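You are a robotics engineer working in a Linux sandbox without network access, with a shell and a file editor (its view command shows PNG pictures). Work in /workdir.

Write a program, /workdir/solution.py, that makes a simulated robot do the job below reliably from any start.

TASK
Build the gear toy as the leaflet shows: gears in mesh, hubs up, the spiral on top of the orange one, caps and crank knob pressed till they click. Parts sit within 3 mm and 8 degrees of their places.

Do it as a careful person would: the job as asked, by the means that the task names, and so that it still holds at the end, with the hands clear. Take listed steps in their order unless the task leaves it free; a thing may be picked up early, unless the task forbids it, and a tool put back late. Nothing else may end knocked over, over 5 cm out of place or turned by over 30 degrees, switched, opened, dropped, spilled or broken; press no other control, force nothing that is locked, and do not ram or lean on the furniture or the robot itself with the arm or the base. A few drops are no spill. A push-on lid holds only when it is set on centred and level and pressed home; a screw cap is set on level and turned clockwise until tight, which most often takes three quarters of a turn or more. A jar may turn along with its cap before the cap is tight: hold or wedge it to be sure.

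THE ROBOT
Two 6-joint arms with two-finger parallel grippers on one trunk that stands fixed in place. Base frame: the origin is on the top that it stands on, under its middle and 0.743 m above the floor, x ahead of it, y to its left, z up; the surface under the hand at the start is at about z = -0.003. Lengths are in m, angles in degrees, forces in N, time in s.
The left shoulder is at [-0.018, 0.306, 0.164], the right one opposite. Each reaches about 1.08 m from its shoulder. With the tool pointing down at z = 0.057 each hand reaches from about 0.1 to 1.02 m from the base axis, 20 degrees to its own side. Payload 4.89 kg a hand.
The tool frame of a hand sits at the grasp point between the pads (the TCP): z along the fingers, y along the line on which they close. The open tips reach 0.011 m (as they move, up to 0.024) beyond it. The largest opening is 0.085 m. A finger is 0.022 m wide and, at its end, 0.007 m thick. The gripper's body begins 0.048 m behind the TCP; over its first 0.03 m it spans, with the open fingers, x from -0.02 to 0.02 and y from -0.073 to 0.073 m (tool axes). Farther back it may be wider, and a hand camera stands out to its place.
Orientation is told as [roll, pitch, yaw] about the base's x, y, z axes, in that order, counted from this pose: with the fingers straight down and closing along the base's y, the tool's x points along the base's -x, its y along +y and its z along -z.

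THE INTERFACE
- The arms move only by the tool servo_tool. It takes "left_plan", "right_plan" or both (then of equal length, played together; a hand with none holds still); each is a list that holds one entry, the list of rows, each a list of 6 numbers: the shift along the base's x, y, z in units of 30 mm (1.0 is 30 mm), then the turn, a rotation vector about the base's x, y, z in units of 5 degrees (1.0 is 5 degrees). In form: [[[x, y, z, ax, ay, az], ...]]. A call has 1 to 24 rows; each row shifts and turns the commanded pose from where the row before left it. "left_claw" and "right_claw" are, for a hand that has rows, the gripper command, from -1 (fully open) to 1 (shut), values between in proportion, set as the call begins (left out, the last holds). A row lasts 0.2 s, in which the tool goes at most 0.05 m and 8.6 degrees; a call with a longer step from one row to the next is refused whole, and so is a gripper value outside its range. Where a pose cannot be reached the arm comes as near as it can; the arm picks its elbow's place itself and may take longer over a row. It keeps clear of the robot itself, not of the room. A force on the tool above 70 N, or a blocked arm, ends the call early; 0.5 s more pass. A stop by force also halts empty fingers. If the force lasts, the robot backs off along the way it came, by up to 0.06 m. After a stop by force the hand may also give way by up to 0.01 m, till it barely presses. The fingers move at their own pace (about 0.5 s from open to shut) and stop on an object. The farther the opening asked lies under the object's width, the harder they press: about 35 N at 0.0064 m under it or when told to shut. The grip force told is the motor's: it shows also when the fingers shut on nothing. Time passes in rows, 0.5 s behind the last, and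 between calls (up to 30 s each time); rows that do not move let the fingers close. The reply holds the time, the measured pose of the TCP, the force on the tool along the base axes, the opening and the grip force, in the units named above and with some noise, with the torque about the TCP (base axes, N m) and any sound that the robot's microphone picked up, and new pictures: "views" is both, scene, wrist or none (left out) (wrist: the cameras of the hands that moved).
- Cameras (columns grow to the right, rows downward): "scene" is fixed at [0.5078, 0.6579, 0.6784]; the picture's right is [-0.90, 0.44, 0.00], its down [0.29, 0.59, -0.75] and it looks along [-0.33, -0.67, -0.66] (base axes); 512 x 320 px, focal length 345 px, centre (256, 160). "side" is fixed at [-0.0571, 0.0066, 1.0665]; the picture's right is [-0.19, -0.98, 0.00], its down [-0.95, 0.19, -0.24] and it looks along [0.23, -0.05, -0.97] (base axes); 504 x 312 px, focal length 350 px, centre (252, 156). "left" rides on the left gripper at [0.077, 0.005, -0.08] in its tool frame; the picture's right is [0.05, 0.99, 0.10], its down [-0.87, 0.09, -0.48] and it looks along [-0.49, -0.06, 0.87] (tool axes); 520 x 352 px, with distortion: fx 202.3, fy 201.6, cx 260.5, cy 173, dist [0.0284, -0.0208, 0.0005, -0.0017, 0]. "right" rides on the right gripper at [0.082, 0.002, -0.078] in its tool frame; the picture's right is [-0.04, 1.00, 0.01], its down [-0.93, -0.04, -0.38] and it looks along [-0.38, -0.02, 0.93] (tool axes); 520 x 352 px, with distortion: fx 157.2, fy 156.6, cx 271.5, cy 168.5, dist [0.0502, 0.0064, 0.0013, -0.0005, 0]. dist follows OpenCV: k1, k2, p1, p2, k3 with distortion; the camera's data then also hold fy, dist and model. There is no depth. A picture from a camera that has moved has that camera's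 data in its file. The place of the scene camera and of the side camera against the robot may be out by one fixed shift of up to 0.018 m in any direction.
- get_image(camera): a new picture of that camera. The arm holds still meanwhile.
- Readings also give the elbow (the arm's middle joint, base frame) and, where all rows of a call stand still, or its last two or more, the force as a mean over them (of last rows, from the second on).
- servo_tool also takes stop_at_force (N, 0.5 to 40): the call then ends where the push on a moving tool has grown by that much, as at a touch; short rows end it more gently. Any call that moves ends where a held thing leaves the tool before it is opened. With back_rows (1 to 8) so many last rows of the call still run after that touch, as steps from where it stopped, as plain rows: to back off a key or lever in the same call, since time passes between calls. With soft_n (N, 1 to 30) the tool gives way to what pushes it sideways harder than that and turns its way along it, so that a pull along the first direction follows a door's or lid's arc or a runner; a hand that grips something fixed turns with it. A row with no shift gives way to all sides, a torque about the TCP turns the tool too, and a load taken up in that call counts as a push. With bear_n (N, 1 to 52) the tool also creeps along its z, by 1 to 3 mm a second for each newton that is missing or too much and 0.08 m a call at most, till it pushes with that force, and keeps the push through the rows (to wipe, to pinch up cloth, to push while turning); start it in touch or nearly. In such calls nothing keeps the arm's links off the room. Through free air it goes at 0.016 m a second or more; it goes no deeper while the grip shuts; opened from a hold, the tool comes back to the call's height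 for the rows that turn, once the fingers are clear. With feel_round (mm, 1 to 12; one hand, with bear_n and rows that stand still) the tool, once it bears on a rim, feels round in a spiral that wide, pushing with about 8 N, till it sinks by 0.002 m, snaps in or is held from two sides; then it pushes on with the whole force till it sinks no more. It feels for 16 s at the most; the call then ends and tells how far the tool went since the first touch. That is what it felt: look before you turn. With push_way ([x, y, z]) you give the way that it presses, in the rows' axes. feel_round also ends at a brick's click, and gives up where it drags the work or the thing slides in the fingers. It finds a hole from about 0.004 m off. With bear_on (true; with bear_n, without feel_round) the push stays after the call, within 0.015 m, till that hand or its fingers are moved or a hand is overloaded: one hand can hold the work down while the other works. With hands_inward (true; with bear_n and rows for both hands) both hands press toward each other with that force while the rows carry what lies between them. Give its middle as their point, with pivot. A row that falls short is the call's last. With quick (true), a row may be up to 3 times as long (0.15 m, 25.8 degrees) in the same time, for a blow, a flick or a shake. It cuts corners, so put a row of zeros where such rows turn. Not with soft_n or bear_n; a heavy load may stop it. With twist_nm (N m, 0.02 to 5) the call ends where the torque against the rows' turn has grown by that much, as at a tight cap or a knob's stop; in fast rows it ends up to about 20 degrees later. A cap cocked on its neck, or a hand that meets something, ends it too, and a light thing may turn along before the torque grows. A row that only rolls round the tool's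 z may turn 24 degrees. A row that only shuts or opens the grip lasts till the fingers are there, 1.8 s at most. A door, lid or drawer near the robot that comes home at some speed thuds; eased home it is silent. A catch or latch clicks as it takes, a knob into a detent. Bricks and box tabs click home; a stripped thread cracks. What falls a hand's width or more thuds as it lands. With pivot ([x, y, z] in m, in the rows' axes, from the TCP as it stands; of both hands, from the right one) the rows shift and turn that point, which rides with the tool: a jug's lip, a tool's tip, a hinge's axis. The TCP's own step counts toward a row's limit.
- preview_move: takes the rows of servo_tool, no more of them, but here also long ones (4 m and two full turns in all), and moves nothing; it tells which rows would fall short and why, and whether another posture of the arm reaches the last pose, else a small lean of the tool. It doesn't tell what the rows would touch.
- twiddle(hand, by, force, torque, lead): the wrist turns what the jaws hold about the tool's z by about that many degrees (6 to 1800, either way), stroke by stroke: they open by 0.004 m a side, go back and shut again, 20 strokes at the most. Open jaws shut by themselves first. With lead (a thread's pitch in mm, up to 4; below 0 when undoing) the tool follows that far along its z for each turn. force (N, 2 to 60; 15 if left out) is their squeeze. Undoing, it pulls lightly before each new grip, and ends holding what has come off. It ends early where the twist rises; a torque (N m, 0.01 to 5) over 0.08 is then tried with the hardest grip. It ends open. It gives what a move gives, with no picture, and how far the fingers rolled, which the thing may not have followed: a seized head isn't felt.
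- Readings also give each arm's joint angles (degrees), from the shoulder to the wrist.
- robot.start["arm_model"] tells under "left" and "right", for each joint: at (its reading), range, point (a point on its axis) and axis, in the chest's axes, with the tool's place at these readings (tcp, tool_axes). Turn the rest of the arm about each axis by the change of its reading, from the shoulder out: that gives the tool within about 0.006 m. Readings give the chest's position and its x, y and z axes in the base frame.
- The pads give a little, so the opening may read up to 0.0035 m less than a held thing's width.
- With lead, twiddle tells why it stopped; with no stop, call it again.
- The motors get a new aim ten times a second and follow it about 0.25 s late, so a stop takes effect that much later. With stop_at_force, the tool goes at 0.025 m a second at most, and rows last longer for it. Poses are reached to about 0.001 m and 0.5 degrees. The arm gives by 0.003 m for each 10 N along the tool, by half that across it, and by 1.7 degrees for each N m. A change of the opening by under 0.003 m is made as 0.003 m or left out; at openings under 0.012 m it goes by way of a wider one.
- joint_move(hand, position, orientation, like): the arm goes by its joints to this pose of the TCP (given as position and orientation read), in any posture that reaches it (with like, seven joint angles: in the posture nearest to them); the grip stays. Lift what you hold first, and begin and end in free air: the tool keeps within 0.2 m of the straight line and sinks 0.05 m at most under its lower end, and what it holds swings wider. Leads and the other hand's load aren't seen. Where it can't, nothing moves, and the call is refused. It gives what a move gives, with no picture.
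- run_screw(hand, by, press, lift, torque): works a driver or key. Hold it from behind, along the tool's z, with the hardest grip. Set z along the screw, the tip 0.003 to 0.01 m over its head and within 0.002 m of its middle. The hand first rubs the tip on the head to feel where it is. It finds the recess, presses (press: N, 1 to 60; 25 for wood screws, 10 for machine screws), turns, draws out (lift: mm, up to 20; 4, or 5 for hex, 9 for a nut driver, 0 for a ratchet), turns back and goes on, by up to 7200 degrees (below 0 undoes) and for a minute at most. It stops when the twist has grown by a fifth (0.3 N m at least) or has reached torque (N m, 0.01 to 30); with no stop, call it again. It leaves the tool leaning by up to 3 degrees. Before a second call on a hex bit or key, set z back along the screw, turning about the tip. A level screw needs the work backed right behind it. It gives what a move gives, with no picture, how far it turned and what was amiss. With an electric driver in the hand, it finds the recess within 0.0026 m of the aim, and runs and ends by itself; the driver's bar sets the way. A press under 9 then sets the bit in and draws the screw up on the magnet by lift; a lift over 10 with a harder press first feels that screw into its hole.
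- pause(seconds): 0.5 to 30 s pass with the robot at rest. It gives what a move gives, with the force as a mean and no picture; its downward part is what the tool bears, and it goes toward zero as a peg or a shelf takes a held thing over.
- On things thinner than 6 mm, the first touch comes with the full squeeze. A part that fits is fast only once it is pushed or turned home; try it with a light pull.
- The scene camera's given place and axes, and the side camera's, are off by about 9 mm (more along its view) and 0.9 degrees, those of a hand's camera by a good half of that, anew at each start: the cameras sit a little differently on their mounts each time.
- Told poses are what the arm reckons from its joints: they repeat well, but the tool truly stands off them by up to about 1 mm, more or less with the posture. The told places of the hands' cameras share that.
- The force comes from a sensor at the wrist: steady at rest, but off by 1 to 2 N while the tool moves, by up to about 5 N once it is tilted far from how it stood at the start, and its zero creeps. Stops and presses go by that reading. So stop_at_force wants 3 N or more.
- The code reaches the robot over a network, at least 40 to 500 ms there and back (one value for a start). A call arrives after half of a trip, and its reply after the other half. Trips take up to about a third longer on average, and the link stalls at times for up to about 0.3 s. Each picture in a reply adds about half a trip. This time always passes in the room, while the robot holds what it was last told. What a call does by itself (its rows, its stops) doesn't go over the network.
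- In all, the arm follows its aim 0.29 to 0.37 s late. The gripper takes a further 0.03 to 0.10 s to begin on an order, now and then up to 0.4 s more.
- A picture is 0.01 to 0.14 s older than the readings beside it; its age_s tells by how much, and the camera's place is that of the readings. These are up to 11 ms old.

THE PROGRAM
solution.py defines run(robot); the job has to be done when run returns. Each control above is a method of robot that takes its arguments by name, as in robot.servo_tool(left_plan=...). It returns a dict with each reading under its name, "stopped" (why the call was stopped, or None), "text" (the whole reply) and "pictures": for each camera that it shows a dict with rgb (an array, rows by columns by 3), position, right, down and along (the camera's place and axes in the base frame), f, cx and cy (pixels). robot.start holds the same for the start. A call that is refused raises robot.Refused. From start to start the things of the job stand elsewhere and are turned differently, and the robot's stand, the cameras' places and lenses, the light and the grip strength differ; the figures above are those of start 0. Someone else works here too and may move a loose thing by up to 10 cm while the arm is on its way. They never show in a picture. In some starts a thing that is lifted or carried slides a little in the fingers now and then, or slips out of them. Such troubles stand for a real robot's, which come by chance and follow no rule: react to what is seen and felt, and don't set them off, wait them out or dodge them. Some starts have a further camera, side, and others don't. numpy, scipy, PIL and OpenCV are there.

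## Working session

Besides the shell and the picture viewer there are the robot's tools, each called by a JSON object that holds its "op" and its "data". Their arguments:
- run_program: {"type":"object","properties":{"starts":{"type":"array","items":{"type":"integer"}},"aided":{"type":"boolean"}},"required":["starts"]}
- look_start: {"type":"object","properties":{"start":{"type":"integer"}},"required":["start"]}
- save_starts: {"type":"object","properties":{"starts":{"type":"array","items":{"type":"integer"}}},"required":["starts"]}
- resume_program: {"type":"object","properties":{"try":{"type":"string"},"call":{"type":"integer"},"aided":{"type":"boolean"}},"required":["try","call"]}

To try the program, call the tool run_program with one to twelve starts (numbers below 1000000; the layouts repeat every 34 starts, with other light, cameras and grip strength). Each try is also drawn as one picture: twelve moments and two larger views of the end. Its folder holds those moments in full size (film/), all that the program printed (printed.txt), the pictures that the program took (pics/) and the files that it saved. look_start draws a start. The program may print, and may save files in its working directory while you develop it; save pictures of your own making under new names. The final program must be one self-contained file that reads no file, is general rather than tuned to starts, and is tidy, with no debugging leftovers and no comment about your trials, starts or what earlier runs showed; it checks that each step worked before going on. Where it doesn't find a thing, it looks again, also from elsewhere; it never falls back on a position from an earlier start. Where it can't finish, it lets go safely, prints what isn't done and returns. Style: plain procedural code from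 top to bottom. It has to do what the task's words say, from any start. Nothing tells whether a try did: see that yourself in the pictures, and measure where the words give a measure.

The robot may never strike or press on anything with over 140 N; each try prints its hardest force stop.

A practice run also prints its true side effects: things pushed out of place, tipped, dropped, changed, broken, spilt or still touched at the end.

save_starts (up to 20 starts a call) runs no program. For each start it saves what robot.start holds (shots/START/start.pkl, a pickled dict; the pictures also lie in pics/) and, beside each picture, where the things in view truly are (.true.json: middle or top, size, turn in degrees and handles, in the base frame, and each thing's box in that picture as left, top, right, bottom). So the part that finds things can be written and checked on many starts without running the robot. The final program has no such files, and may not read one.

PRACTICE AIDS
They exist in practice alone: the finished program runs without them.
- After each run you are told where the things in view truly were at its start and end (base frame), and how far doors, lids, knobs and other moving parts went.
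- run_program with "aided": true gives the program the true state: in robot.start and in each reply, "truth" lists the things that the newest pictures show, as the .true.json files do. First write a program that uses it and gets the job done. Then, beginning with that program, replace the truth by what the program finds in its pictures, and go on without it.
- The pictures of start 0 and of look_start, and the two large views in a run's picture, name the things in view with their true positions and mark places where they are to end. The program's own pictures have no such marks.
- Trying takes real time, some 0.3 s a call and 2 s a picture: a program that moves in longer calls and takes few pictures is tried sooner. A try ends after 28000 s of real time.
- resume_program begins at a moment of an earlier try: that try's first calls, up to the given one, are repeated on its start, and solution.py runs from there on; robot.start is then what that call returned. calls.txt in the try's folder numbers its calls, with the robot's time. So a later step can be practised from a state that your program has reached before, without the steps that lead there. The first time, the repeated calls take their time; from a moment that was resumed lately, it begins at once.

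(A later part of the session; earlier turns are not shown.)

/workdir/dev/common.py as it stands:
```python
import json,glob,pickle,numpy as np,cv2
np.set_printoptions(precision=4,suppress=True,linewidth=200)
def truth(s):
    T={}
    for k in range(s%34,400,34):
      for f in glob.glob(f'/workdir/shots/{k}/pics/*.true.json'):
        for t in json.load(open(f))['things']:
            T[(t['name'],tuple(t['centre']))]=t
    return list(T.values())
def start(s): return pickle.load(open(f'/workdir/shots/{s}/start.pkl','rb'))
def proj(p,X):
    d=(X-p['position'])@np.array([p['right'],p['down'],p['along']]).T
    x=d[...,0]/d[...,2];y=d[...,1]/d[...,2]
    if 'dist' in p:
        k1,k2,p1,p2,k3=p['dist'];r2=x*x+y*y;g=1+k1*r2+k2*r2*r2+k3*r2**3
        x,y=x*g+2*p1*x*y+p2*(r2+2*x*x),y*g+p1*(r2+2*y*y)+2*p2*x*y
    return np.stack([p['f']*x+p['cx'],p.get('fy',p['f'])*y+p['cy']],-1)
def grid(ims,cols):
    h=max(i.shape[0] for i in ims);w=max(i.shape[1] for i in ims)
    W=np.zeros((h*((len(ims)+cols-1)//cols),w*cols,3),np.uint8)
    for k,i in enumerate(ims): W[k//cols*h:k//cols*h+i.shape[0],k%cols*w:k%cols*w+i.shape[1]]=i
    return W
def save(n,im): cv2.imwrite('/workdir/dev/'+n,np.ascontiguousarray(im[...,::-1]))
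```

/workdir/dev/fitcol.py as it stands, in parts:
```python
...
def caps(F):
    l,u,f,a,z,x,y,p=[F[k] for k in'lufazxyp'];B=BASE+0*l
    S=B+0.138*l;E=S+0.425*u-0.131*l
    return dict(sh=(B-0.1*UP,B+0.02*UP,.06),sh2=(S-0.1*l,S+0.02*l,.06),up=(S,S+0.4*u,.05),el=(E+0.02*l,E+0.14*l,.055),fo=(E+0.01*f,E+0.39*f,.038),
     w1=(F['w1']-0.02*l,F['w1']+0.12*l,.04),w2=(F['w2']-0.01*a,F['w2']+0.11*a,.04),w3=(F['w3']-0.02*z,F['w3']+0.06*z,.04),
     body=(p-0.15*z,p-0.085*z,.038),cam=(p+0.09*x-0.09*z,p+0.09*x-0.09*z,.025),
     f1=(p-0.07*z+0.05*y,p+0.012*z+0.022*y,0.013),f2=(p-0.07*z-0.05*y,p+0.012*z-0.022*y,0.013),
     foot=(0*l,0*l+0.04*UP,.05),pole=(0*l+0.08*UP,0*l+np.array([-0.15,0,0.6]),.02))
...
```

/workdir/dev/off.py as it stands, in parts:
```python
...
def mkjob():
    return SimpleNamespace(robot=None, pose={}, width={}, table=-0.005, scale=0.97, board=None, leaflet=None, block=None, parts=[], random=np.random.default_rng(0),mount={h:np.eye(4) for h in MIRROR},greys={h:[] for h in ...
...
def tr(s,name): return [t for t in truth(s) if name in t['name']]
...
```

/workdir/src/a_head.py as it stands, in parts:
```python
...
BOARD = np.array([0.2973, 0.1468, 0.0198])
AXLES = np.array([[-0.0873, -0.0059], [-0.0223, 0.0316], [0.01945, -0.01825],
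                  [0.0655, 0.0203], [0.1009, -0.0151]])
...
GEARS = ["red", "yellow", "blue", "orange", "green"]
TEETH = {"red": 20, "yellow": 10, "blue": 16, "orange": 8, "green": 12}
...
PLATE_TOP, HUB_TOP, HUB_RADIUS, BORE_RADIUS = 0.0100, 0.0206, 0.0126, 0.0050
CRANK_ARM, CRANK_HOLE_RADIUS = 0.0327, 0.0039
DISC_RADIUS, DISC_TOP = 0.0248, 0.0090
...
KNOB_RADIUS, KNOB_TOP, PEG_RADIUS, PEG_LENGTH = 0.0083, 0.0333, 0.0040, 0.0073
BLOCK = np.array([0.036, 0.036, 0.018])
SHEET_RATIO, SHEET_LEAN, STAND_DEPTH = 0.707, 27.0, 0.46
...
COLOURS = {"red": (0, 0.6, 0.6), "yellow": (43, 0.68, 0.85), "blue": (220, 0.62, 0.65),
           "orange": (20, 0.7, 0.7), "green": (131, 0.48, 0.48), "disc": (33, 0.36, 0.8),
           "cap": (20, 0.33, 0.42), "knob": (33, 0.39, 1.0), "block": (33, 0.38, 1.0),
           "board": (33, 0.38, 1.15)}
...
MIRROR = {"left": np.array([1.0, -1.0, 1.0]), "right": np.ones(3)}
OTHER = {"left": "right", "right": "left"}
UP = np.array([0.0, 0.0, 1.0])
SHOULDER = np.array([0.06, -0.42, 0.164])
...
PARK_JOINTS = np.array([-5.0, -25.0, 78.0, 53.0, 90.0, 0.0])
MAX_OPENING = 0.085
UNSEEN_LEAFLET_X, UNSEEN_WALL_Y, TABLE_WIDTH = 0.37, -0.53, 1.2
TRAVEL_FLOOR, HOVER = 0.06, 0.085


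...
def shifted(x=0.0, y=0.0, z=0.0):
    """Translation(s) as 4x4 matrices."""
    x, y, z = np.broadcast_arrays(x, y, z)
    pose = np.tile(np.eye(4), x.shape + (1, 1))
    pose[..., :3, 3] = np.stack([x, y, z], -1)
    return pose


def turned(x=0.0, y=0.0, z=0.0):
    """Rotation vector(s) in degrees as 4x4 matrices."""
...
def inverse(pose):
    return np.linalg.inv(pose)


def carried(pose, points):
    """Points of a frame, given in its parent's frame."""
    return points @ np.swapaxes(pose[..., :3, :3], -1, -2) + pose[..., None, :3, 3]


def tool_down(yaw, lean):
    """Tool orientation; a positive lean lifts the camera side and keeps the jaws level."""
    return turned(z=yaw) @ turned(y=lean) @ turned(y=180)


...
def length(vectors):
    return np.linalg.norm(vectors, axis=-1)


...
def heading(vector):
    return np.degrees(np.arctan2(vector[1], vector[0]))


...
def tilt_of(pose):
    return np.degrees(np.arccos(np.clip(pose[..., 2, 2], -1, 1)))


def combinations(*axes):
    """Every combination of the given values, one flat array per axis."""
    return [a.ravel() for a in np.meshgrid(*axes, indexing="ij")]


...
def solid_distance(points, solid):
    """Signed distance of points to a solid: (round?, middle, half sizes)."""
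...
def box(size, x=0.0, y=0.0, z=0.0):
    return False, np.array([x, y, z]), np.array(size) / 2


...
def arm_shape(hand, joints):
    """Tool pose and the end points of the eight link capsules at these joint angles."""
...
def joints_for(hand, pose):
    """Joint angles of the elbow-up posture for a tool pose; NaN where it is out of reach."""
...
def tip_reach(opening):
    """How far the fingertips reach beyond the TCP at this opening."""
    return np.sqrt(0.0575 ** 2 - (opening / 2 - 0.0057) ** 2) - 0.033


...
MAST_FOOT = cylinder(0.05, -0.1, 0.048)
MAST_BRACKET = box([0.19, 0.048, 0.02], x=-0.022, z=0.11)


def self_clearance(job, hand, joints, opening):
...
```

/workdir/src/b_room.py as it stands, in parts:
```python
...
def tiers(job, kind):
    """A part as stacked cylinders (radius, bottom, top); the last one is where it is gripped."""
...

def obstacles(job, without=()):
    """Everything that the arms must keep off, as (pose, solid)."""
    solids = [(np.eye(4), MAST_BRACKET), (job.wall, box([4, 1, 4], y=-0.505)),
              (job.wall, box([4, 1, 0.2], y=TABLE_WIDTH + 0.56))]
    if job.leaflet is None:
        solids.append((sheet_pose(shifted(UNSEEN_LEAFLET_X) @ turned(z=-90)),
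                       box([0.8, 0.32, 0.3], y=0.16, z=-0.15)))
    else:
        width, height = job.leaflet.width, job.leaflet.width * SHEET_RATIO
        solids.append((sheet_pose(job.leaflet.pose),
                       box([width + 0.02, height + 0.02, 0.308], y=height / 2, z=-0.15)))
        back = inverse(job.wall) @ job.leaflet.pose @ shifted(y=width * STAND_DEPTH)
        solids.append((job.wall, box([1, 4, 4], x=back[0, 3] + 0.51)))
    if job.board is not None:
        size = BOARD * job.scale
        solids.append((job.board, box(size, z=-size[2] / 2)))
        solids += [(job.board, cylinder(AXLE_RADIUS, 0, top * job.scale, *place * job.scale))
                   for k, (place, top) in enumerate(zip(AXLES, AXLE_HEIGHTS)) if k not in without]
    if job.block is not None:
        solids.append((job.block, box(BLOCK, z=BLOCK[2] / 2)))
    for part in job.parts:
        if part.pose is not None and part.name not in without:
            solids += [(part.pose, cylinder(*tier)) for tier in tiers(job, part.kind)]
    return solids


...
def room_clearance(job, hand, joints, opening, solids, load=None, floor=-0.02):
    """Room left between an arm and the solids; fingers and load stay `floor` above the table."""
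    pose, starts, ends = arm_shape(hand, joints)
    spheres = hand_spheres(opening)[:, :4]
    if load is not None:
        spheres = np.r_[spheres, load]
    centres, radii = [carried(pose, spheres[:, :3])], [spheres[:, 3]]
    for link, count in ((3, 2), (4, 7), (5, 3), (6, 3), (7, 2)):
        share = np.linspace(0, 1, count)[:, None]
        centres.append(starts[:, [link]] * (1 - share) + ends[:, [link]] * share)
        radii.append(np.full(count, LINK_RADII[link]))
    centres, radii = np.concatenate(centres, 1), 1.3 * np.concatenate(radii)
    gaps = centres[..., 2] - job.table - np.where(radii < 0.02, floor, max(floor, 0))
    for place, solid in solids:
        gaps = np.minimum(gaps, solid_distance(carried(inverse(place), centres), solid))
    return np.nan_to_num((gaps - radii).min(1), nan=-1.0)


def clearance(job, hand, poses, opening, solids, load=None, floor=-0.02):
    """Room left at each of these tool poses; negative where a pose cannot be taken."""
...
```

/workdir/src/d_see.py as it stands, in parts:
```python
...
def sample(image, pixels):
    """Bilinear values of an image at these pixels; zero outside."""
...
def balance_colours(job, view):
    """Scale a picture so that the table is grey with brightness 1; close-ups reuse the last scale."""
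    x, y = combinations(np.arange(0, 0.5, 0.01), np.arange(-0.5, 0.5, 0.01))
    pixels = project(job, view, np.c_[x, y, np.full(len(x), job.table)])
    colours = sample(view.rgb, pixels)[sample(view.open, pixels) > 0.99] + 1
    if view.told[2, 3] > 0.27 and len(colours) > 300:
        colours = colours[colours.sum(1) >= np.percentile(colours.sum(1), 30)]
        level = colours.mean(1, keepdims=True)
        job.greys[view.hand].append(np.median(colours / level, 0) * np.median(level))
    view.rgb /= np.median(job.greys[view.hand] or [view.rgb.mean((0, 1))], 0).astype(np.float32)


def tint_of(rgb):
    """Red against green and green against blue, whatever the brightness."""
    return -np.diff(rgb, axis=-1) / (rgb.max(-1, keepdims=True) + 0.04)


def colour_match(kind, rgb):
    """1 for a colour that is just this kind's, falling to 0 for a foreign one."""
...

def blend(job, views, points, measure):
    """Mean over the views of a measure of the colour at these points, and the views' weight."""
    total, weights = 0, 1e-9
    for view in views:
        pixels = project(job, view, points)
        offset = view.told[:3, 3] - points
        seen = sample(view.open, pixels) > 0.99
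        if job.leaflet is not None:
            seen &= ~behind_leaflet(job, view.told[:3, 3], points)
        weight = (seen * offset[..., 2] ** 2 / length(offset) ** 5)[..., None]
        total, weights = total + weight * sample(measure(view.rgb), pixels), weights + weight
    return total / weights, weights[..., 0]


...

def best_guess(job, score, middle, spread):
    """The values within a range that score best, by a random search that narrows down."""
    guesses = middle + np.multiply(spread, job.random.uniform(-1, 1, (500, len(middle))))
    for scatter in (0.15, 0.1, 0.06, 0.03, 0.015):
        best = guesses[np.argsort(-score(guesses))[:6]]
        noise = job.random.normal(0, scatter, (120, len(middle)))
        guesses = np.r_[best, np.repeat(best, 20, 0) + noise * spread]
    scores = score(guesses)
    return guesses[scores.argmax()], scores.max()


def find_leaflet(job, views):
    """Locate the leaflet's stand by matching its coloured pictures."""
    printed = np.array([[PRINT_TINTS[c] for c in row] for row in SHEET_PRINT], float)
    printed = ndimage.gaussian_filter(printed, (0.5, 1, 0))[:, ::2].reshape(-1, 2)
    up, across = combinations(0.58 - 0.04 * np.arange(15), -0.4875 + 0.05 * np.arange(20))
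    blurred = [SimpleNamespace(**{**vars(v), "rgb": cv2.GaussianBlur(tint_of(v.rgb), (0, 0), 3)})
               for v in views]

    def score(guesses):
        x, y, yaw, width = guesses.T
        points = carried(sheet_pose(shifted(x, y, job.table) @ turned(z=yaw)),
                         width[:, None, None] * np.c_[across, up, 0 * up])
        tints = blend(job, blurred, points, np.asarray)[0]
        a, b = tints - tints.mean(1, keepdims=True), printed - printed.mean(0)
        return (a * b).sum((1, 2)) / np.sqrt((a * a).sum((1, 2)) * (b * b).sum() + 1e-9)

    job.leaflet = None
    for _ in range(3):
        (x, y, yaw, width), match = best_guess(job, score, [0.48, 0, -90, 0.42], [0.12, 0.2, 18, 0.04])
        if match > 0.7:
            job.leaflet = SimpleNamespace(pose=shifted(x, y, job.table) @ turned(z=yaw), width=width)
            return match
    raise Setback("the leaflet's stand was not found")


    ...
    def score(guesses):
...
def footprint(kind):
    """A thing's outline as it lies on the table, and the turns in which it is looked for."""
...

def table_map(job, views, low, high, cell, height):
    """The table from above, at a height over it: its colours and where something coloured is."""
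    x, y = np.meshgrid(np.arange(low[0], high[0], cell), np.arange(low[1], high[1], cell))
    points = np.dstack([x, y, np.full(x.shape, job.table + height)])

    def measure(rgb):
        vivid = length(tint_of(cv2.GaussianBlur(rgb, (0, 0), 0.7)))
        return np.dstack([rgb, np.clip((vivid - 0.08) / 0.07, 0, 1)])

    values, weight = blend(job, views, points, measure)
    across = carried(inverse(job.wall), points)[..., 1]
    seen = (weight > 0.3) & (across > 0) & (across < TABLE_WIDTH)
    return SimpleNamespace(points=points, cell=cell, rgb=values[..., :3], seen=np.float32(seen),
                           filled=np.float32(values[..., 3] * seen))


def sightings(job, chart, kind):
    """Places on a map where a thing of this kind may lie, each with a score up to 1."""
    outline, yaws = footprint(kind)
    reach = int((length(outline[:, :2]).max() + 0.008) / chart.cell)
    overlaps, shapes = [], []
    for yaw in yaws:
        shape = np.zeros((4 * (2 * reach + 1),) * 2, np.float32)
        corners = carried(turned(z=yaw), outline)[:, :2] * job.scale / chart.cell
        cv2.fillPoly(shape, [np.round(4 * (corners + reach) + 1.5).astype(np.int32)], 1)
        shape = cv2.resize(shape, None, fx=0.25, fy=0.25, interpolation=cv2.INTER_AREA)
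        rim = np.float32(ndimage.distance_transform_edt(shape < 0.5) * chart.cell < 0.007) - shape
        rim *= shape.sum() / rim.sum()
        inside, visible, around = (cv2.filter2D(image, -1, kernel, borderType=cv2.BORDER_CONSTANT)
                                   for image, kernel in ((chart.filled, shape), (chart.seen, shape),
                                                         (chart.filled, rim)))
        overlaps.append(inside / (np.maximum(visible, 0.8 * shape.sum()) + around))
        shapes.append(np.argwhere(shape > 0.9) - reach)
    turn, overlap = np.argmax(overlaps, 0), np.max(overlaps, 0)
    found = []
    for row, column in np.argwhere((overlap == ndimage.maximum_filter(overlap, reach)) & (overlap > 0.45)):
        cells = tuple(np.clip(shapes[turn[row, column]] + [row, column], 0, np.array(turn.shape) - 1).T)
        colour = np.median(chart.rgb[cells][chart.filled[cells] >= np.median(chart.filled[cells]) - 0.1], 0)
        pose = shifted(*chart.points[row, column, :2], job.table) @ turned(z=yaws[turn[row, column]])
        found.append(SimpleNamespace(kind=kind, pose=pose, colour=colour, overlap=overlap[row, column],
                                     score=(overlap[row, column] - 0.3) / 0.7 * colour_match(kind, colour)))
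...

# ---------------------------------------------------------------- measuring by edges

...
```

View /workdir/dev/a.png

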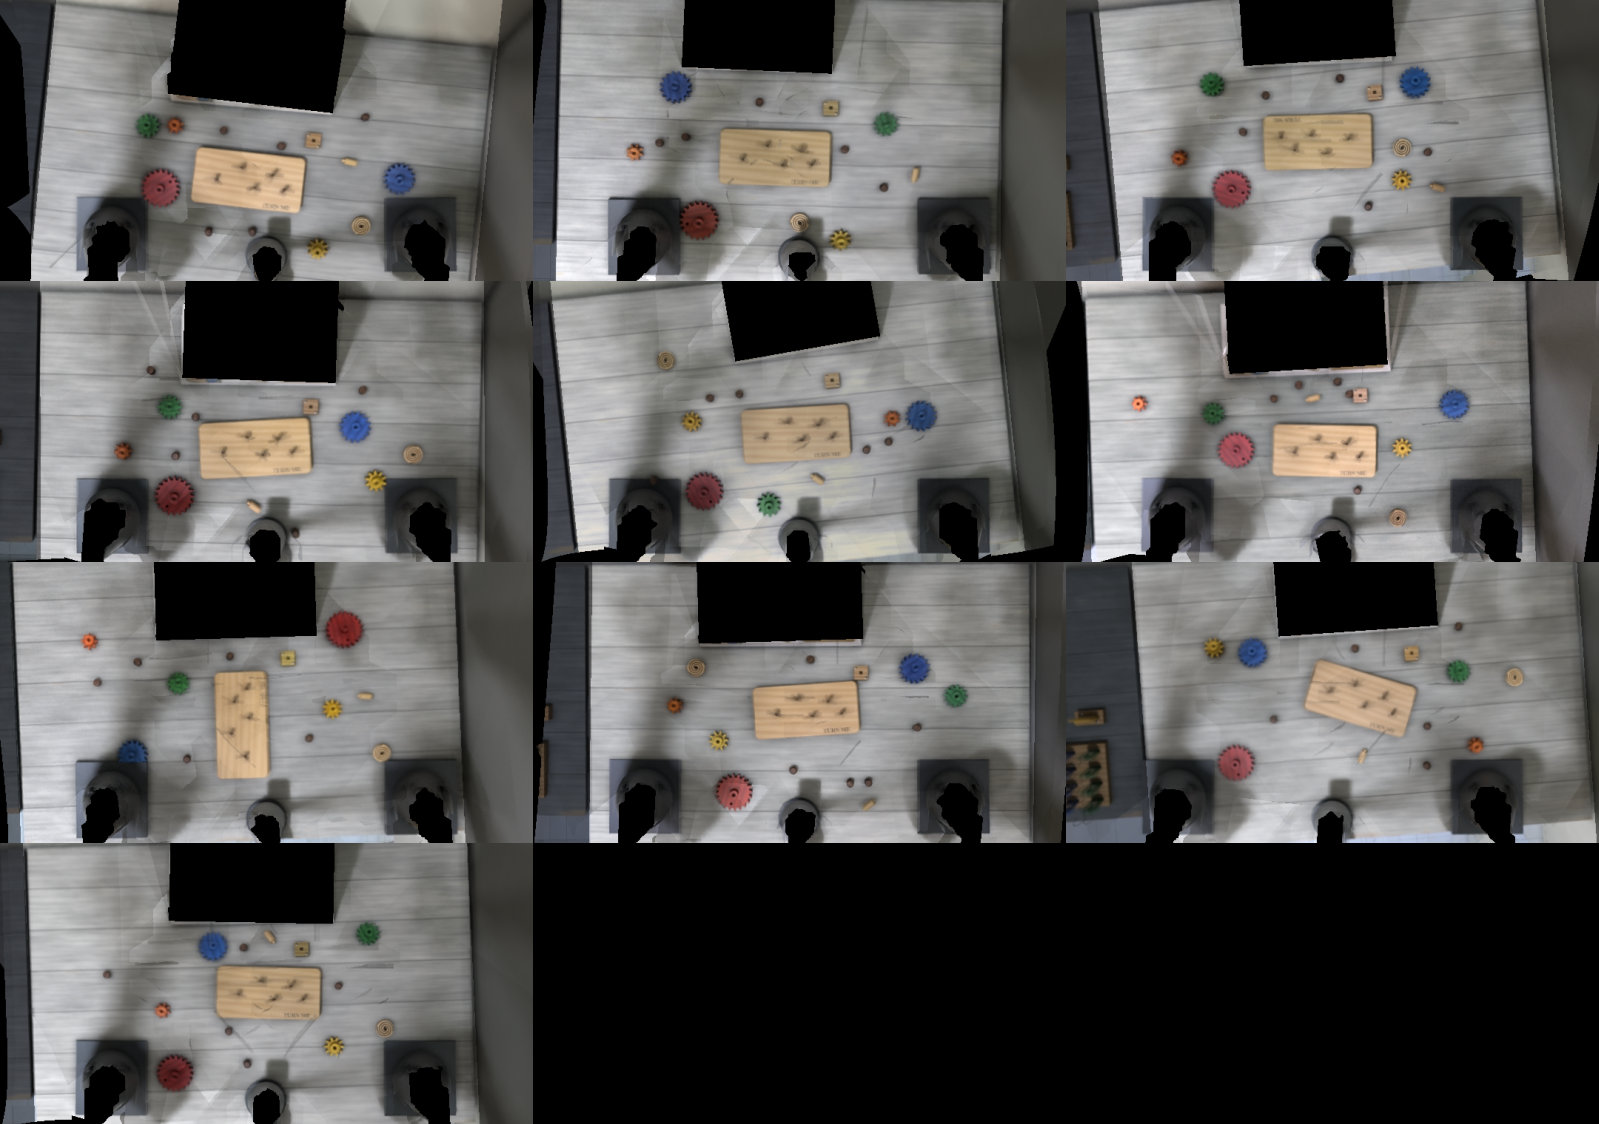

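```bash
cd /workdir && python - <<'EOF'
p='/workdir/src/d_see.py';s=open(p).read()
a=s.index("def best_guess");b=s.index("def find_leaflet")
s=s[:a]+'''def best_guess(job, score, middle, spread):
    """The values within a range that score best, by a random search that narrows down."""
    guesses = middle + np.multiply(spread, job.random.uniform(-1, 1, (800, len(middle))))
    for scatter in np.geomspace(0.25, 0.015, 10):
        best = guesses[np.argsort(-score(guesses))[:6]]
        noise = job.random.normal(0, scatter, (120, len(middle)))
        guesses = np.r_[best, np.repeat(best, 20, 0) + noise * spread]
    scores = score(guesses)
    return guesses[scores.argmax()], scores.max()


'''+s[b:]
a=s.index("def table_map");b=s.index("# ---------------------------------------------------------------- measuring by edges")
s=s[:a]+'''def table_map(job, views, low, high, cell, height):
    """The table from above, cut at a height over it: its colours and where it was seen."""
    x, y = np.meshgrid(np.arange(low[0], high[0], cell), np.arange(low[1], high[1], cell))
    points = np.dstack([x, y, np.full(x.shape, job.table + height)])
    rgb, weight = blend(job, views, points)
    ahead, across, _ = np.moveaxis(carried(inverse(job.wall), points), -1, 0)
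    seen = (weight > 0.3) & (across > 0) & (across < TABLE_WIDTH) & (ahead < table_depth(job))
    for plate in BASE_PLATES:
        seen &= solid_distance(points * [1, 1, 0], plate) > 0
    return SimpleNamespace(points=points, cell=cell, rgb=rgb, seen=seen)


def sightings(job, chart, kind):
    """Places on a map where a thing of this kind may lie, each with a score up to 1."""
    own = tint_of(cv2.cvtColor(np.float32([[COLOURS[kind]]]), cv2.COLOR_HSV2RGB)[0, 0])
    alike = np.clip((tint_of(chart.rgb) @ own / (own @ own) - 0.25) / 0.35, 0, 1)
    alike *= chart.seen * np.clip(5 - 2 * chart.rgb.max(-1) / COLOURS[kind][2], 0, 1)
    outline, yaws = footprint(kind)
    reach = int((length(outline[:, :2]).max() + 0.008) / chart.cell)
    overlaps, shapes = [], []
    for yaw in yaws:
        shape = np.zeros((4 * (2 * reach + 1),) * 2, np.float32)
        corners = carried(turned(z=yaw), outline)[:, :2] * job.scale / chart.cell
        cv2.fillPoly(shape, [np.round(4 * (corners + reach) + 1.5).astype(np.int32)], 1)
        shape = cv2.resize(shape, None, fx=0.25, fy=0.25, interpolation=cv2.INTER_AREA)
        rim = np.float32(ndimage.distance_transform_edt(shape < 0.5) * chart.cell < 0.007) - shape
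        inside, visible, around = (
            cv2.filter2D(np.float32(image), -1, kernel / kernel.sum(), borderType=cv2.BORDER_CONSTANT)
            for image, kernel in ((alike, shape), (chart.seen, shape), (alike, rim)))
        overlaps.append((inside - 0.8 * around) / np.maximum(visible, 0.75))
        shapes.append(np.argwhere(shape > 0.9) - reach)
    turn, overlap = np.argmax(overlaps, 0), np.max(overlaps, 0)
    found = []
    for peak in zip(*np.nonzero((overlap == ndimage.maximum_filter(overlap, reach)) & (overlap > 0.3))):
        cells = tuple(np.clip(shapes[turn[peak]] + peak, 0, np.array(turn.shape) - 1).T)
        colour = np.median(chart.rgb[cells][alike[cells] >= 0.9 * alike[cells].max()], 0)
        pose = shifted(*chart.points[peak][:2], job.table) @ turned(z=yaws[turn[peak]])
        found.append(SimpleNamespace(kind=kind, pose=pose, score=overlap[peak] * colour_match(kind, colour)))
    return sorted(found, key=lambda sighting: -sighting.score)


'''+s[b:]
s=s.replace("def blend(job, views, points, measure):","def blend(job, views, points):").replace("Mean over the views of a measure of the colour at these points, and the views' weight.","Mean colour of these points over the views, and how well they were seen.").replace("sample(measure(view.rgb), pixels)","sample(view.rgb, pixels)").replace("blend(job, blurred, points, np.asarray)","blend(job, blurred, points)")
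open(p,'w').write(s)
p='/workdir/src/b_room.py';s=open(p).read()
s=s.replace('''        back = inverse(job.wall) @ job.leaflet.pose @ shifted(y=width * STAND_DEPTH)
        solids.append((job.wall, box([1, 4, 4], x=back[0, 3] + 0.51)))
''','''        solids.append((job.wall, box([1, 4, 4], x=table_depth(job) + 0.51)))
''').replace('''def obstacles(''','''def table_depth(job):
    """How far ahead the table is known to go, in the wall's frame: to the back of the leaflet."""
    return (inverse(job.wall) @ job.leaflet.pose @ shifted(y=job.leaflet.width * STAND_DEPTH))[0, 3]


def obstacles(''').replace("((3, 2), (4, 7)","((1, 2), (3, 2), (4, 7)")
open(p,'w').write(s)
p='/workdir/src/a_head.py';s=open(p).read()
s=s.replace("MAST_BRACKET = box([0.19, 0.048, 0.02], x=-0.022, z=0.11)\n","MAST_BRACKET = box([0.19, 0.048, 0.02], x=-0.022, z=0.11)\nBASE_PLATES = [box([0.19, 0.19, 0.024], *(SHOULDER * m)[:2]) for m in MIRROR.values()]\n").replace("BLOCK = np.array([0.036, 0.036, 0.018])","BLOCK = np.array([0.041, 0.041, 0.016])")
open(p,'w').write(s)
EOF
cat > src/e_plan.py <<'EOF'


# ---------------------------------------------------------------- choosing a grip

def grip_width(job, kind):
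    return 2 * tiers(job, kind)[-1][0]


def grip_poses(job, part):
    """Tool poses that grip a part where it is, with the fingertips just above what it stands on."""
    radius, bottom, top = tiers(job, part.kind)[-1]
    if tilt_of(part.pose) < 45:
        yaw, lean = combinations(np.arange(0, 360, 10), [0, 10, -10, 20, -20, 30, -30, 40, -40, 50])
        inset = PAD_HALF * np.clip(1 - np.abs(lean) / 55, 0, 1)
        foot = carried(part.pose, bottom * UP[None])[0]
        foot = foot + (TIP_GAP + inset * np.sin(np.radians(np.abs(lean))))[:, None] * UP
    else:
        yaw, lean = combinations(heading(part.pose[:, 2]) + np.array([0, 180]), np.arange(-50, 71, 5))
        inset = PAD_HALF * np.clip(1 - np.abs(lean) / 20, 0, 1)
        foot = carried(part.pose, 0.7 * top * UP[None])[0] - radius * UP
        foot = foot + (TIP_GAP + inset * np.sin(np.radians(np.abs(lean))))[:, None] * UP
    return (shifted(*foot.T) @ tool_down(yaw, lean)
            @ shifted(np.sign(lean) * (PAD_HALF - inset), 0, -tip_reach(2 * radius)))


def approach_cost(job, hand, poses, opening, solids, hover=HOVER):
    """How awkward it is to come straight down to each pose; infinite where it cannot be done."""
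    room = np.full(len(poses), 1.0)
    for height, floor in ((0, -0.02), (hover / 2, -0.02), (hover, 0.02)):
        alive = room > 0
        room[alive] = np.minimum(room[alive], clearance(job, hand, shifted(z=height) @ poses[alive],
                                                        opening, solids, floor=floor))
    joints = joints_for(hand, poses)
    lean = 180 - tilt_of(poses)
    cost = (lean / np.where(poses[:, 2, 0] < 0, 20, 30) + 0.006 / (np.maximum(room, 0) + 0.002)
            + np.abs(joints[:, 5]) / 600 + length(poses[:, :3, 3] - SHOULDER * MIRROR[hand]))
    return np.where(room > 0, cost, np.inf)


def plan_transfer(job, part, goals, without=()):
    """The handiest way to grip a part so that it can be set down in one of these poses."""
    width, picks = grip_width(job, part.kind), grip_poses(job, part)
    around_part, around_goal = obstacles(job, [part.name]), obstacles(job, [part.name, *without])
    best = SimpleNamespace(cost=np.inf)
    for rank, parking in enumerate(PARKINGS):
        for hand in MIRROR:
            idle = arm_shape(OTHER[hand], parking)[0]
            scene = SimpleNamespace(**{**vars(job), "pose": {OTHER[hand]: idle}})
            for spare, penalty in ((0.011, rank), (0.006, rank + 1)):
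                if penalty + 2 > best.cost:
                    break
                costs = penalty + approach_cost(scene, hand, picks, width + spare, around_part)
                costs += job.random.random(len(costs)) * 0.4 * part.setbacks
                for k in np.argsort(costs):
                    if costs[k] + 0.6 + (180 - tilt_of(picks[k])) / 30 * (tilt_of(part.pose) < 45) >= best.cost:
                        break
                    places = goals @ inverse(part.pose) @ picks[k]
                    totals = costs[k] + approach_cost(scene, hand, places, width + 0.006,
                                                      around_goal, PLACE_HOVER)
                    if totals.min() < best.cost:
                        best = SimpleNamespace(cost=totals.min(), hand=hand, parking=parking, pick=picks[k],
                                               opening=width + spare, place=places[totals.argmin()])
    return best if np.isfinite(best.cost) else None


def seats(job, part):
    """All poses in which a part is in its place on the toy."""
    if part.kind == "knob":
        seat = named(job, "red").pose @ shifted(CRANK_ARM * job.scale, 0, PLATE_TOP * job.scale)
        return seat @ turned(z=np.arange(0, 360, 10))
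    height = 0 if part.kind in TEETH else HUB_TOP
    if part.kind == "cap" and GEARS[part.axle] == "orange":
        height += DISC_TOP
    seat = job.board @ shifted(*AXLES[part.axle] * job.scale, height * job.scale)
    if part.kind not in TEETH:
        return seat @ turned(z=np.arange(0, 360, 10))
    if part.axle == 0:
        return seat[None]
    neighbour = named(job, GEARS[part.axle - 1])
    line = heading(AXLES[part.axle] - AXLES[part.axle - 1])
    teeth_past = (line - heading((inverse(job.board) @ neighbour.pose)[:, 0])) / 360 * TEETH[neighbour.kind]
    return seat @ turned(z=line + 180 + (teeth_past + 0.5 + np.arange(TEETH[part.kind])) * 360 / TEETH[part.kind])


def named(job, name):
    return next(part for part in job.parts if part.name == name)


def parts_list():
    """The parts in the leaflet's order, each with the axle that it belongs to."""
    rows = [(kind, kind, k) for k, kind in enumerate(GEARS)] + [("disc", "disc", GEARS.index("orange"))]
    rows += [("cap of " + kind, "cap", k) for k, kind in enumerate(GEARS)] + [("knob", "knob", None)]
    return [SimpleNamespace(name=name, kind=kind, axle=axle, pose=None, placed=False, done=False, setbacks=0)
            for name, kind, axle in rows]
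EOF
python - <<'EOF'
p='/workdir/src/a_head.py';s=open(p).read()
s=s.replace("TRAVEL_FLOOR, HOVER = 0.06, 0.085\n","TRAVEL_FLOOR, HOVER, PLACE_HOVER = 0.06, 0.08, 0.055\nPAD_HALF, TIP_GAP = 0.011, 0.0018\n")
s=s.replace("MAX_OPENING = 0.085","PARKINGS = [PARK_JOINTS, np.array([30.0, 0.0, 20.0, 20.0, 90.0, 0.0]), np.array([80.0, 0.0, 15.0, 15.0, 90.0, 0.0])]\nMAX_OPENING = 0.085")
open(p,'w').write(s)
EOF
cat >> dev/off.py <<'EOF'
WALLS={0:(-.602,-5.6),3:(-.547,-.5),5:(-.606,5.1),8:(-.59,.2),10:(-.574,6),13:(-.538,2),16:(-.523,2.5),17:(-.637,-.7),27:(-.689,4.1),31:(-.56,2.6)}
def truth_job(s):
    job=mkjob();L=tr(s,'leaflet')[0];B=tr(s,'board')[0];z=job.table=L['foot_top_z'][0];job.scale=B['size'][0]/BOARD[0]
    job.leaflet=SimpleNamespace(pose=shifted(*L['centre'][:2],z)@turned(z=L['yaw'])@shifted(y=-L['size'][1]/2),width=L['size'][0])
    job.board=shifted(*B['centre'][:2],z+BOARD[2]*job.scale)@turned(z=B['yaw']);y,a=WALLS.get(s%34,(min(-.53,L['centre'][1]-.63),0));job.wall=shifted(.32,y)@turned(z=a)
    job.parts=parts_list();caps=tr(s,'cap')
    for p in job.parts:
        t=(caps[p.axle:p.axle+1] if p.kind=='cap' else tr(s,p.kind))
        if not t: continue
        t=t[0];p.pose=shifted(*t['centre'][:2],z)@turned(z=t['yaw'])
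        if p.kind=='knob': p.pose=p.pose@shifted(-.013*job.scale,0,KNOB_RADIUS*job.scale)@turned(y=90)
    for h in MIRROR: job.pose[h]=arm_shape(h,PARK_JOINTS)[0];job.width[h]=.03
    return job
EOF
cd dev && cat > t10.py <<'EOF'
from off import *
for s in range(int(sys.argv[1]),int(sys.argv[2])):
    job=truth_job(s);t=time.time();o=[]
    for p in job.parts:
        G=seats(job,p)
        if p.pose is None: p.pose=G[0];continue
        pl=plan_transfer(job,p,G,[p.axle])
        if pl is None: o.append(f"{p.kind}{p.pose[:2,3].round(2)}:NONE");p.pose=G[0];continue
        L=lambda T:int(round(np.degrees(np.arcsin(T[2,0]))))
        r=[i for i,q in enumerate(PARKINGS) if q is pl.parking][0]
        if L(pl.pick) or r or pl.cost>3: o.append(f"{p.kind}{p.pose[:2,3].round(2)}:{pl.hand[0]}{L(pl.pick)}/{L(pl.place)} p{r} c{pl.cost:.1f}")
        p.pose=pl.place@inverse(pl.pick)@p.pose
    print(s,round(time.time()-t),' | '.join(o),flush=True)
EOF
(python t10.py 0 17 > o1.txt & python t10.py 17 34 > o2.txt; wait; cat o1.txt o2.txt)
```

```text
Still running in the background as job /tmp/bash_jobs.1000/d6b58056987a (pid 2543).
```

```bash
cd /workdir/dev && cat o1.txt o2.txt; top -bn1 | head -12
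```

```text
0 23 red[0.19 0.29]:l20/20 p0 c2.8 | yellow[ 0.02 -0.14]:r20/20 p0 c3.2 | disc[ 0.08 -0.26]:l0/0 p2 c4.0 | cap[0.07 0.04]:l-30/-30 p0 c6.7 | knob[ 0.26 -0.21]:l45/-45 p0 c6.2
1 51 red[0.08 0.22]:l10/10 p0 c2.4 | blue[0.2 0.4]:r-10/-10 p0 c3.4 | cap[ 0.43 -0.03]:r0/0 p0 c3.6 | knob[0.35 0.14]:l40/-50 p0 c6.4
2 36 red[0.18 0.33]:r0/0 p1 c3.6 | disc[ 0.14 -0.26]:l0/0 p1 c3.6 | cap[0.45 0.16]:l0/0 p0 c3.7 | cap[ 0.11 -0.07]:l0/0 p0 c3.2 | knob[ 0.32 -0.41]:NONE
3 53 red[0.1  0.27]:l30/30 p0 c3.5 | yellow[ 0.05 -0.11]:l10/10 p0 c2.8 | orange[0.29 0.44]:l10/10 p0 c2.5 | disc[ 0.1 -0. ]:r-20/-20 p0 c4.2 | cap[0.31 0.38]:l10/10 p0 c2.8 | cap[0.42 0.11]:l0/0 p0 c3.6 | cap[ 0.19 -0.23]:r10/10 p0 c3.1 | knob[ 0.21 -0.31]:r50/-40 p0 c5.5
4 58 disc[ 0.18 -0.33]:r30/30 p0 c3.6 | cap[0.3  0.31]:l10/10 p0 c2.9 | cap[ 0.21 -0.09]:r0/0 p0 c3.5 | knob[ 0.34 -0.28]:r50/-40 p0 c5.6
5 46 red[0.19 0.27]:r0/0 p1 c3.1 | orange[0.27 0.41]:l10/10 p0 c2.4 | cap[ 0.14 -0.1 ]:r0/0 p0 c3.6 | knob[ 0.19 -0.27]:NONE
6 37 orange[ 0.16 -0.37]:r40/40 p0 c5.1 | cap[ 0.29 -0.44]:r10/10 p0 c3.8 | knob[ 0.41 -0.1 ]:r35/-55 p0 c6.5
7 32 blue[0.09 0.23]:l20/20 p0 c2.9 | cap[0.28 0.32]:l10/10 p0 c2.9 | cap[0.19 0.2 ]:l10/10 p0 c2.9 | cap[ 0.11 -0.12]:r10/10 p0 c3.8 | cap[0.18 0.37]:l30/30 p0 c4.6 | knob[0.43 0.12]:l35/-55 p0 c7.5
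8 19 red[0.12 0.25]:l20/20 p0 c2.9 | yellow[ 0.16 -0.3 ]:r20/20 p0 c3.5 | cap[0.23 0.25]:l10/10 p0 c2.9 | cap[0.33 0.19]:l0/0 p0 c3.6 | cap[ 0.02 -0.08]:r0/0 p0 c3.7 | knob[0.1  0.05]:NONE
9 27 blue[0.06 0.21]:l10/10 p0 c2.5 | cap[0.16 0.33]:l30/30 p0 c4.4 | cap[ 0.18 -0.19]:r10/10 p0 c2.8 | cap[ 0.1  -0.07]:r0/0 p0 c3.9 | knob[0.1  0.02]:r60/-30 p1 c6.5
10 43 red[0.13 0.26]:l20/20 p0 c2.9 | cap[ 0.26 -0.24]:r0/0 p0 c3.7 | cap[0.16 0.39]:NONE | knob[ 0.17 -0.04]:l-30/60 p1 c7.3
11 52 red[0.16 0.22]:l10/10 p0 c2.6 | disc[ 0.01 -0.25]:r30/30 p0 c3.3 | cap[ 0.39 -0.01]:r0/0 p0 c3.6 | knob[ 0.17 -0.29]:r55/-35 p0 c5.5
12 47 yellow[ 0.08 -0.19]:r10/10 p0 c2.5 | disc[ 0.16 -0.36]:r40/40 p0 c4.3 | cap[ 0.31 -0.19]:r0/0 p0 c3.5 | knob[ 0.28 -0.34]:r60/-30 p0 c5.2
13 29 disc[ 0.06 -0.18]:r30/30 p0 c3.7 | cap[ 0.13 -0.07]:r0/0 p0 c3.8 | cap[ 0.43 -0.01]:r0/0 p0 c3.0 | knob[0.38 0.06]:l50/-40 p0 c6.2
17 30 red[0.07 0.18]:l10/10 p0 c2.3 | cap[ 0.1  -0.14]:r0/0 p0 c3.6 | cap[ 0.1  -0.19]:r10/10 p0 c2.9 | knob[ 0.03 -0.18]:NONE
18 37 red[0.15 0.27]:l20/20 p0 c2.9 | cap[ 0.5  -0.02]:r0/0 p0 c3.8 | cap[ 0.15 -0.21]:r10/10 p0 c3.0 | knob[ 0.49 -0.29]:NONE
19 38 red[0.19 0.3 ]:l20/20 p0 c2.9 | cap[ 0.46 -0.27]:r0/0 p0 c3.6 | knob[0.38 0.2 ]:l45/-45 p0 c5.9
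20 49 red[0.19 0.32]:r0/0 p1 c3.4 | cap[ 0.32 -0.09]:r0/0 p0 c3.7 | knob[ 0.18 -0.23]:r45/-45 p0 c5.7
21 54 red[0.18 0.28]:l20/20 p0 c3.1 | yellow[ 0.15 -0.24]:l0/0 p1 c3.0 | disc[ 0.2  -0.37]:l-10/-10 p0 c3.4 | cap[0.13 0.  ]:l0/0 p0 c3.2 | cap[ 0.52 -0.24]:r0/0 p0 c3.6 | knob[0.35 0.21]:r55/-35 p1 c7.2
22 40 red[0.1  0.19]:l10/10 p0 c2.4 | disc[ 0.19 -0.24]:r10/10 p0 c2.4 | cap[0.27 0.19]:l0/0 p0 c3.4 | knob[ 0.3  -0.21]:r45/-45 p0 c6.2
23 27 green[ 0.13 -0.15]:r10/10 p0 c2.1 | cap[ 0.12 -0.02]:r-10/-10 p0 c4.5 | knob[0.41 0.09]:NONE
24 42 blue[0.15 0.3 ]:l30/30 p0 c3.6 | disc[ 0.06 -0.28]:r40/40 p0 c4.1 | cap[ 0.2  -0.04]:r0/0 p0 c3.5 | knob[ 0.39 -0.17]:r35/-55 p0 c6.5
25 43 red[0.11 0.17]:l10/10 p0 c2.2 | yellow[ 0.2  -0.25]:r10/10 p0 c2.6 | orange[0.16 0.37]:l50/50 p0 c6.5 | cap[ 0.1  -0.07]:r10/10 p0 c3.3 | cap[ 0.26 -0.25]:r10/10 p0 c2.8 | cap[0.39 0.1 ]:l0/0 p0 c3.7 | knob[ 0.46 -0.29]:NONE
26 34 disc[ 0.14 -0.19]:r10/10 p0 c2.2 | cap[0.48 0.14]:l0/0 p0 c3.8 | knob[ 0.44 -0.08]:NONE
27 36 red[0.15 0.26]:l20/20 p0 c3.0 | orange[ 0.2  -0.39]:l-10/-10 p0 c3.6 | cap[ 0.15 -0.26]:r20/20 p0 c3.6 | cap[ 0.25 -0.26]:r10/10 p0 c3.7 | knob[ 0.19 -0.09]:NONE
28 31 red[0.12 0.27]:l20/20 p0 c3.2 | green[ 0.05 -0.12]:l10/10 p0 c2.9 | cap[0.24 0.41]:r0/0 p0 c4.0 | cap[ 0.11 -0.23]:r30/30 p0 c4.1 | knob[ 0.24 -0.3 ]:r50/-40 p0 c5.4
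29 47 red[0.09 0.2 ]:l10/10 p0 c2.3 | disc[ 0.09 -0.19]:r20/20 p0 c3.0 | cap[ 0.32 -0.16]:r0/0 p0 c3.5 | knob[ 0.07 -0.11]:r60/-30 p0 c5.2
30 34 blue[0.17 0.28]:l20/20 p0 c3.0 | disc[ 0.2  -0.28]:r20/20 p0 c2.9 | cap[0.45 0.09]:l0/0 p0 c3.7 | knob[ 0.4  -0.28]:l-35/55 p0 c6.1
top - 19:31:08 up  1:17,  0 users,  load average: 2.00, 1.77, 1.02
Tasks: 84 total, 3 running, 81 sleep, 0 d-sleep, 0 stopped, 0 zombie
%Cpu(s):100.0 us,  0.0 sy,  0.0 ni,  0.0 id,  0.0 wa,  0.0 hi,  0.0 si,  0.0 st 
MiB Mem :   3984.7 total,   3693.5 free,    350.0 used,    130.5 buff/cache     
MiB Swap:      0.0 total,      0.0 free,      0.0 used.   3634.7 avail Mem 

  PID USER      PR  NI    VIRT    RES    SHR S  %CPU  %MEM     TIME+ COMMAND
 2551 agent     20   0  484068  89516  48052 R  99.1   2.2   9:40.52 python3.13
 2552 agent     20   0  484664  90212  48080 R  99.1   2.2   9:41.36 python3.13
    1 root      10 -10   65660  13124   9960 S   0.0   0.3   0:17.62 process_a+
    2 root      20   0       0      0      0 S   0.0   0.0   0:00.00 kthreadd
    3 root      20   0       0      0      0 S   0.0   0.0   0:00.00 pool_work+
```

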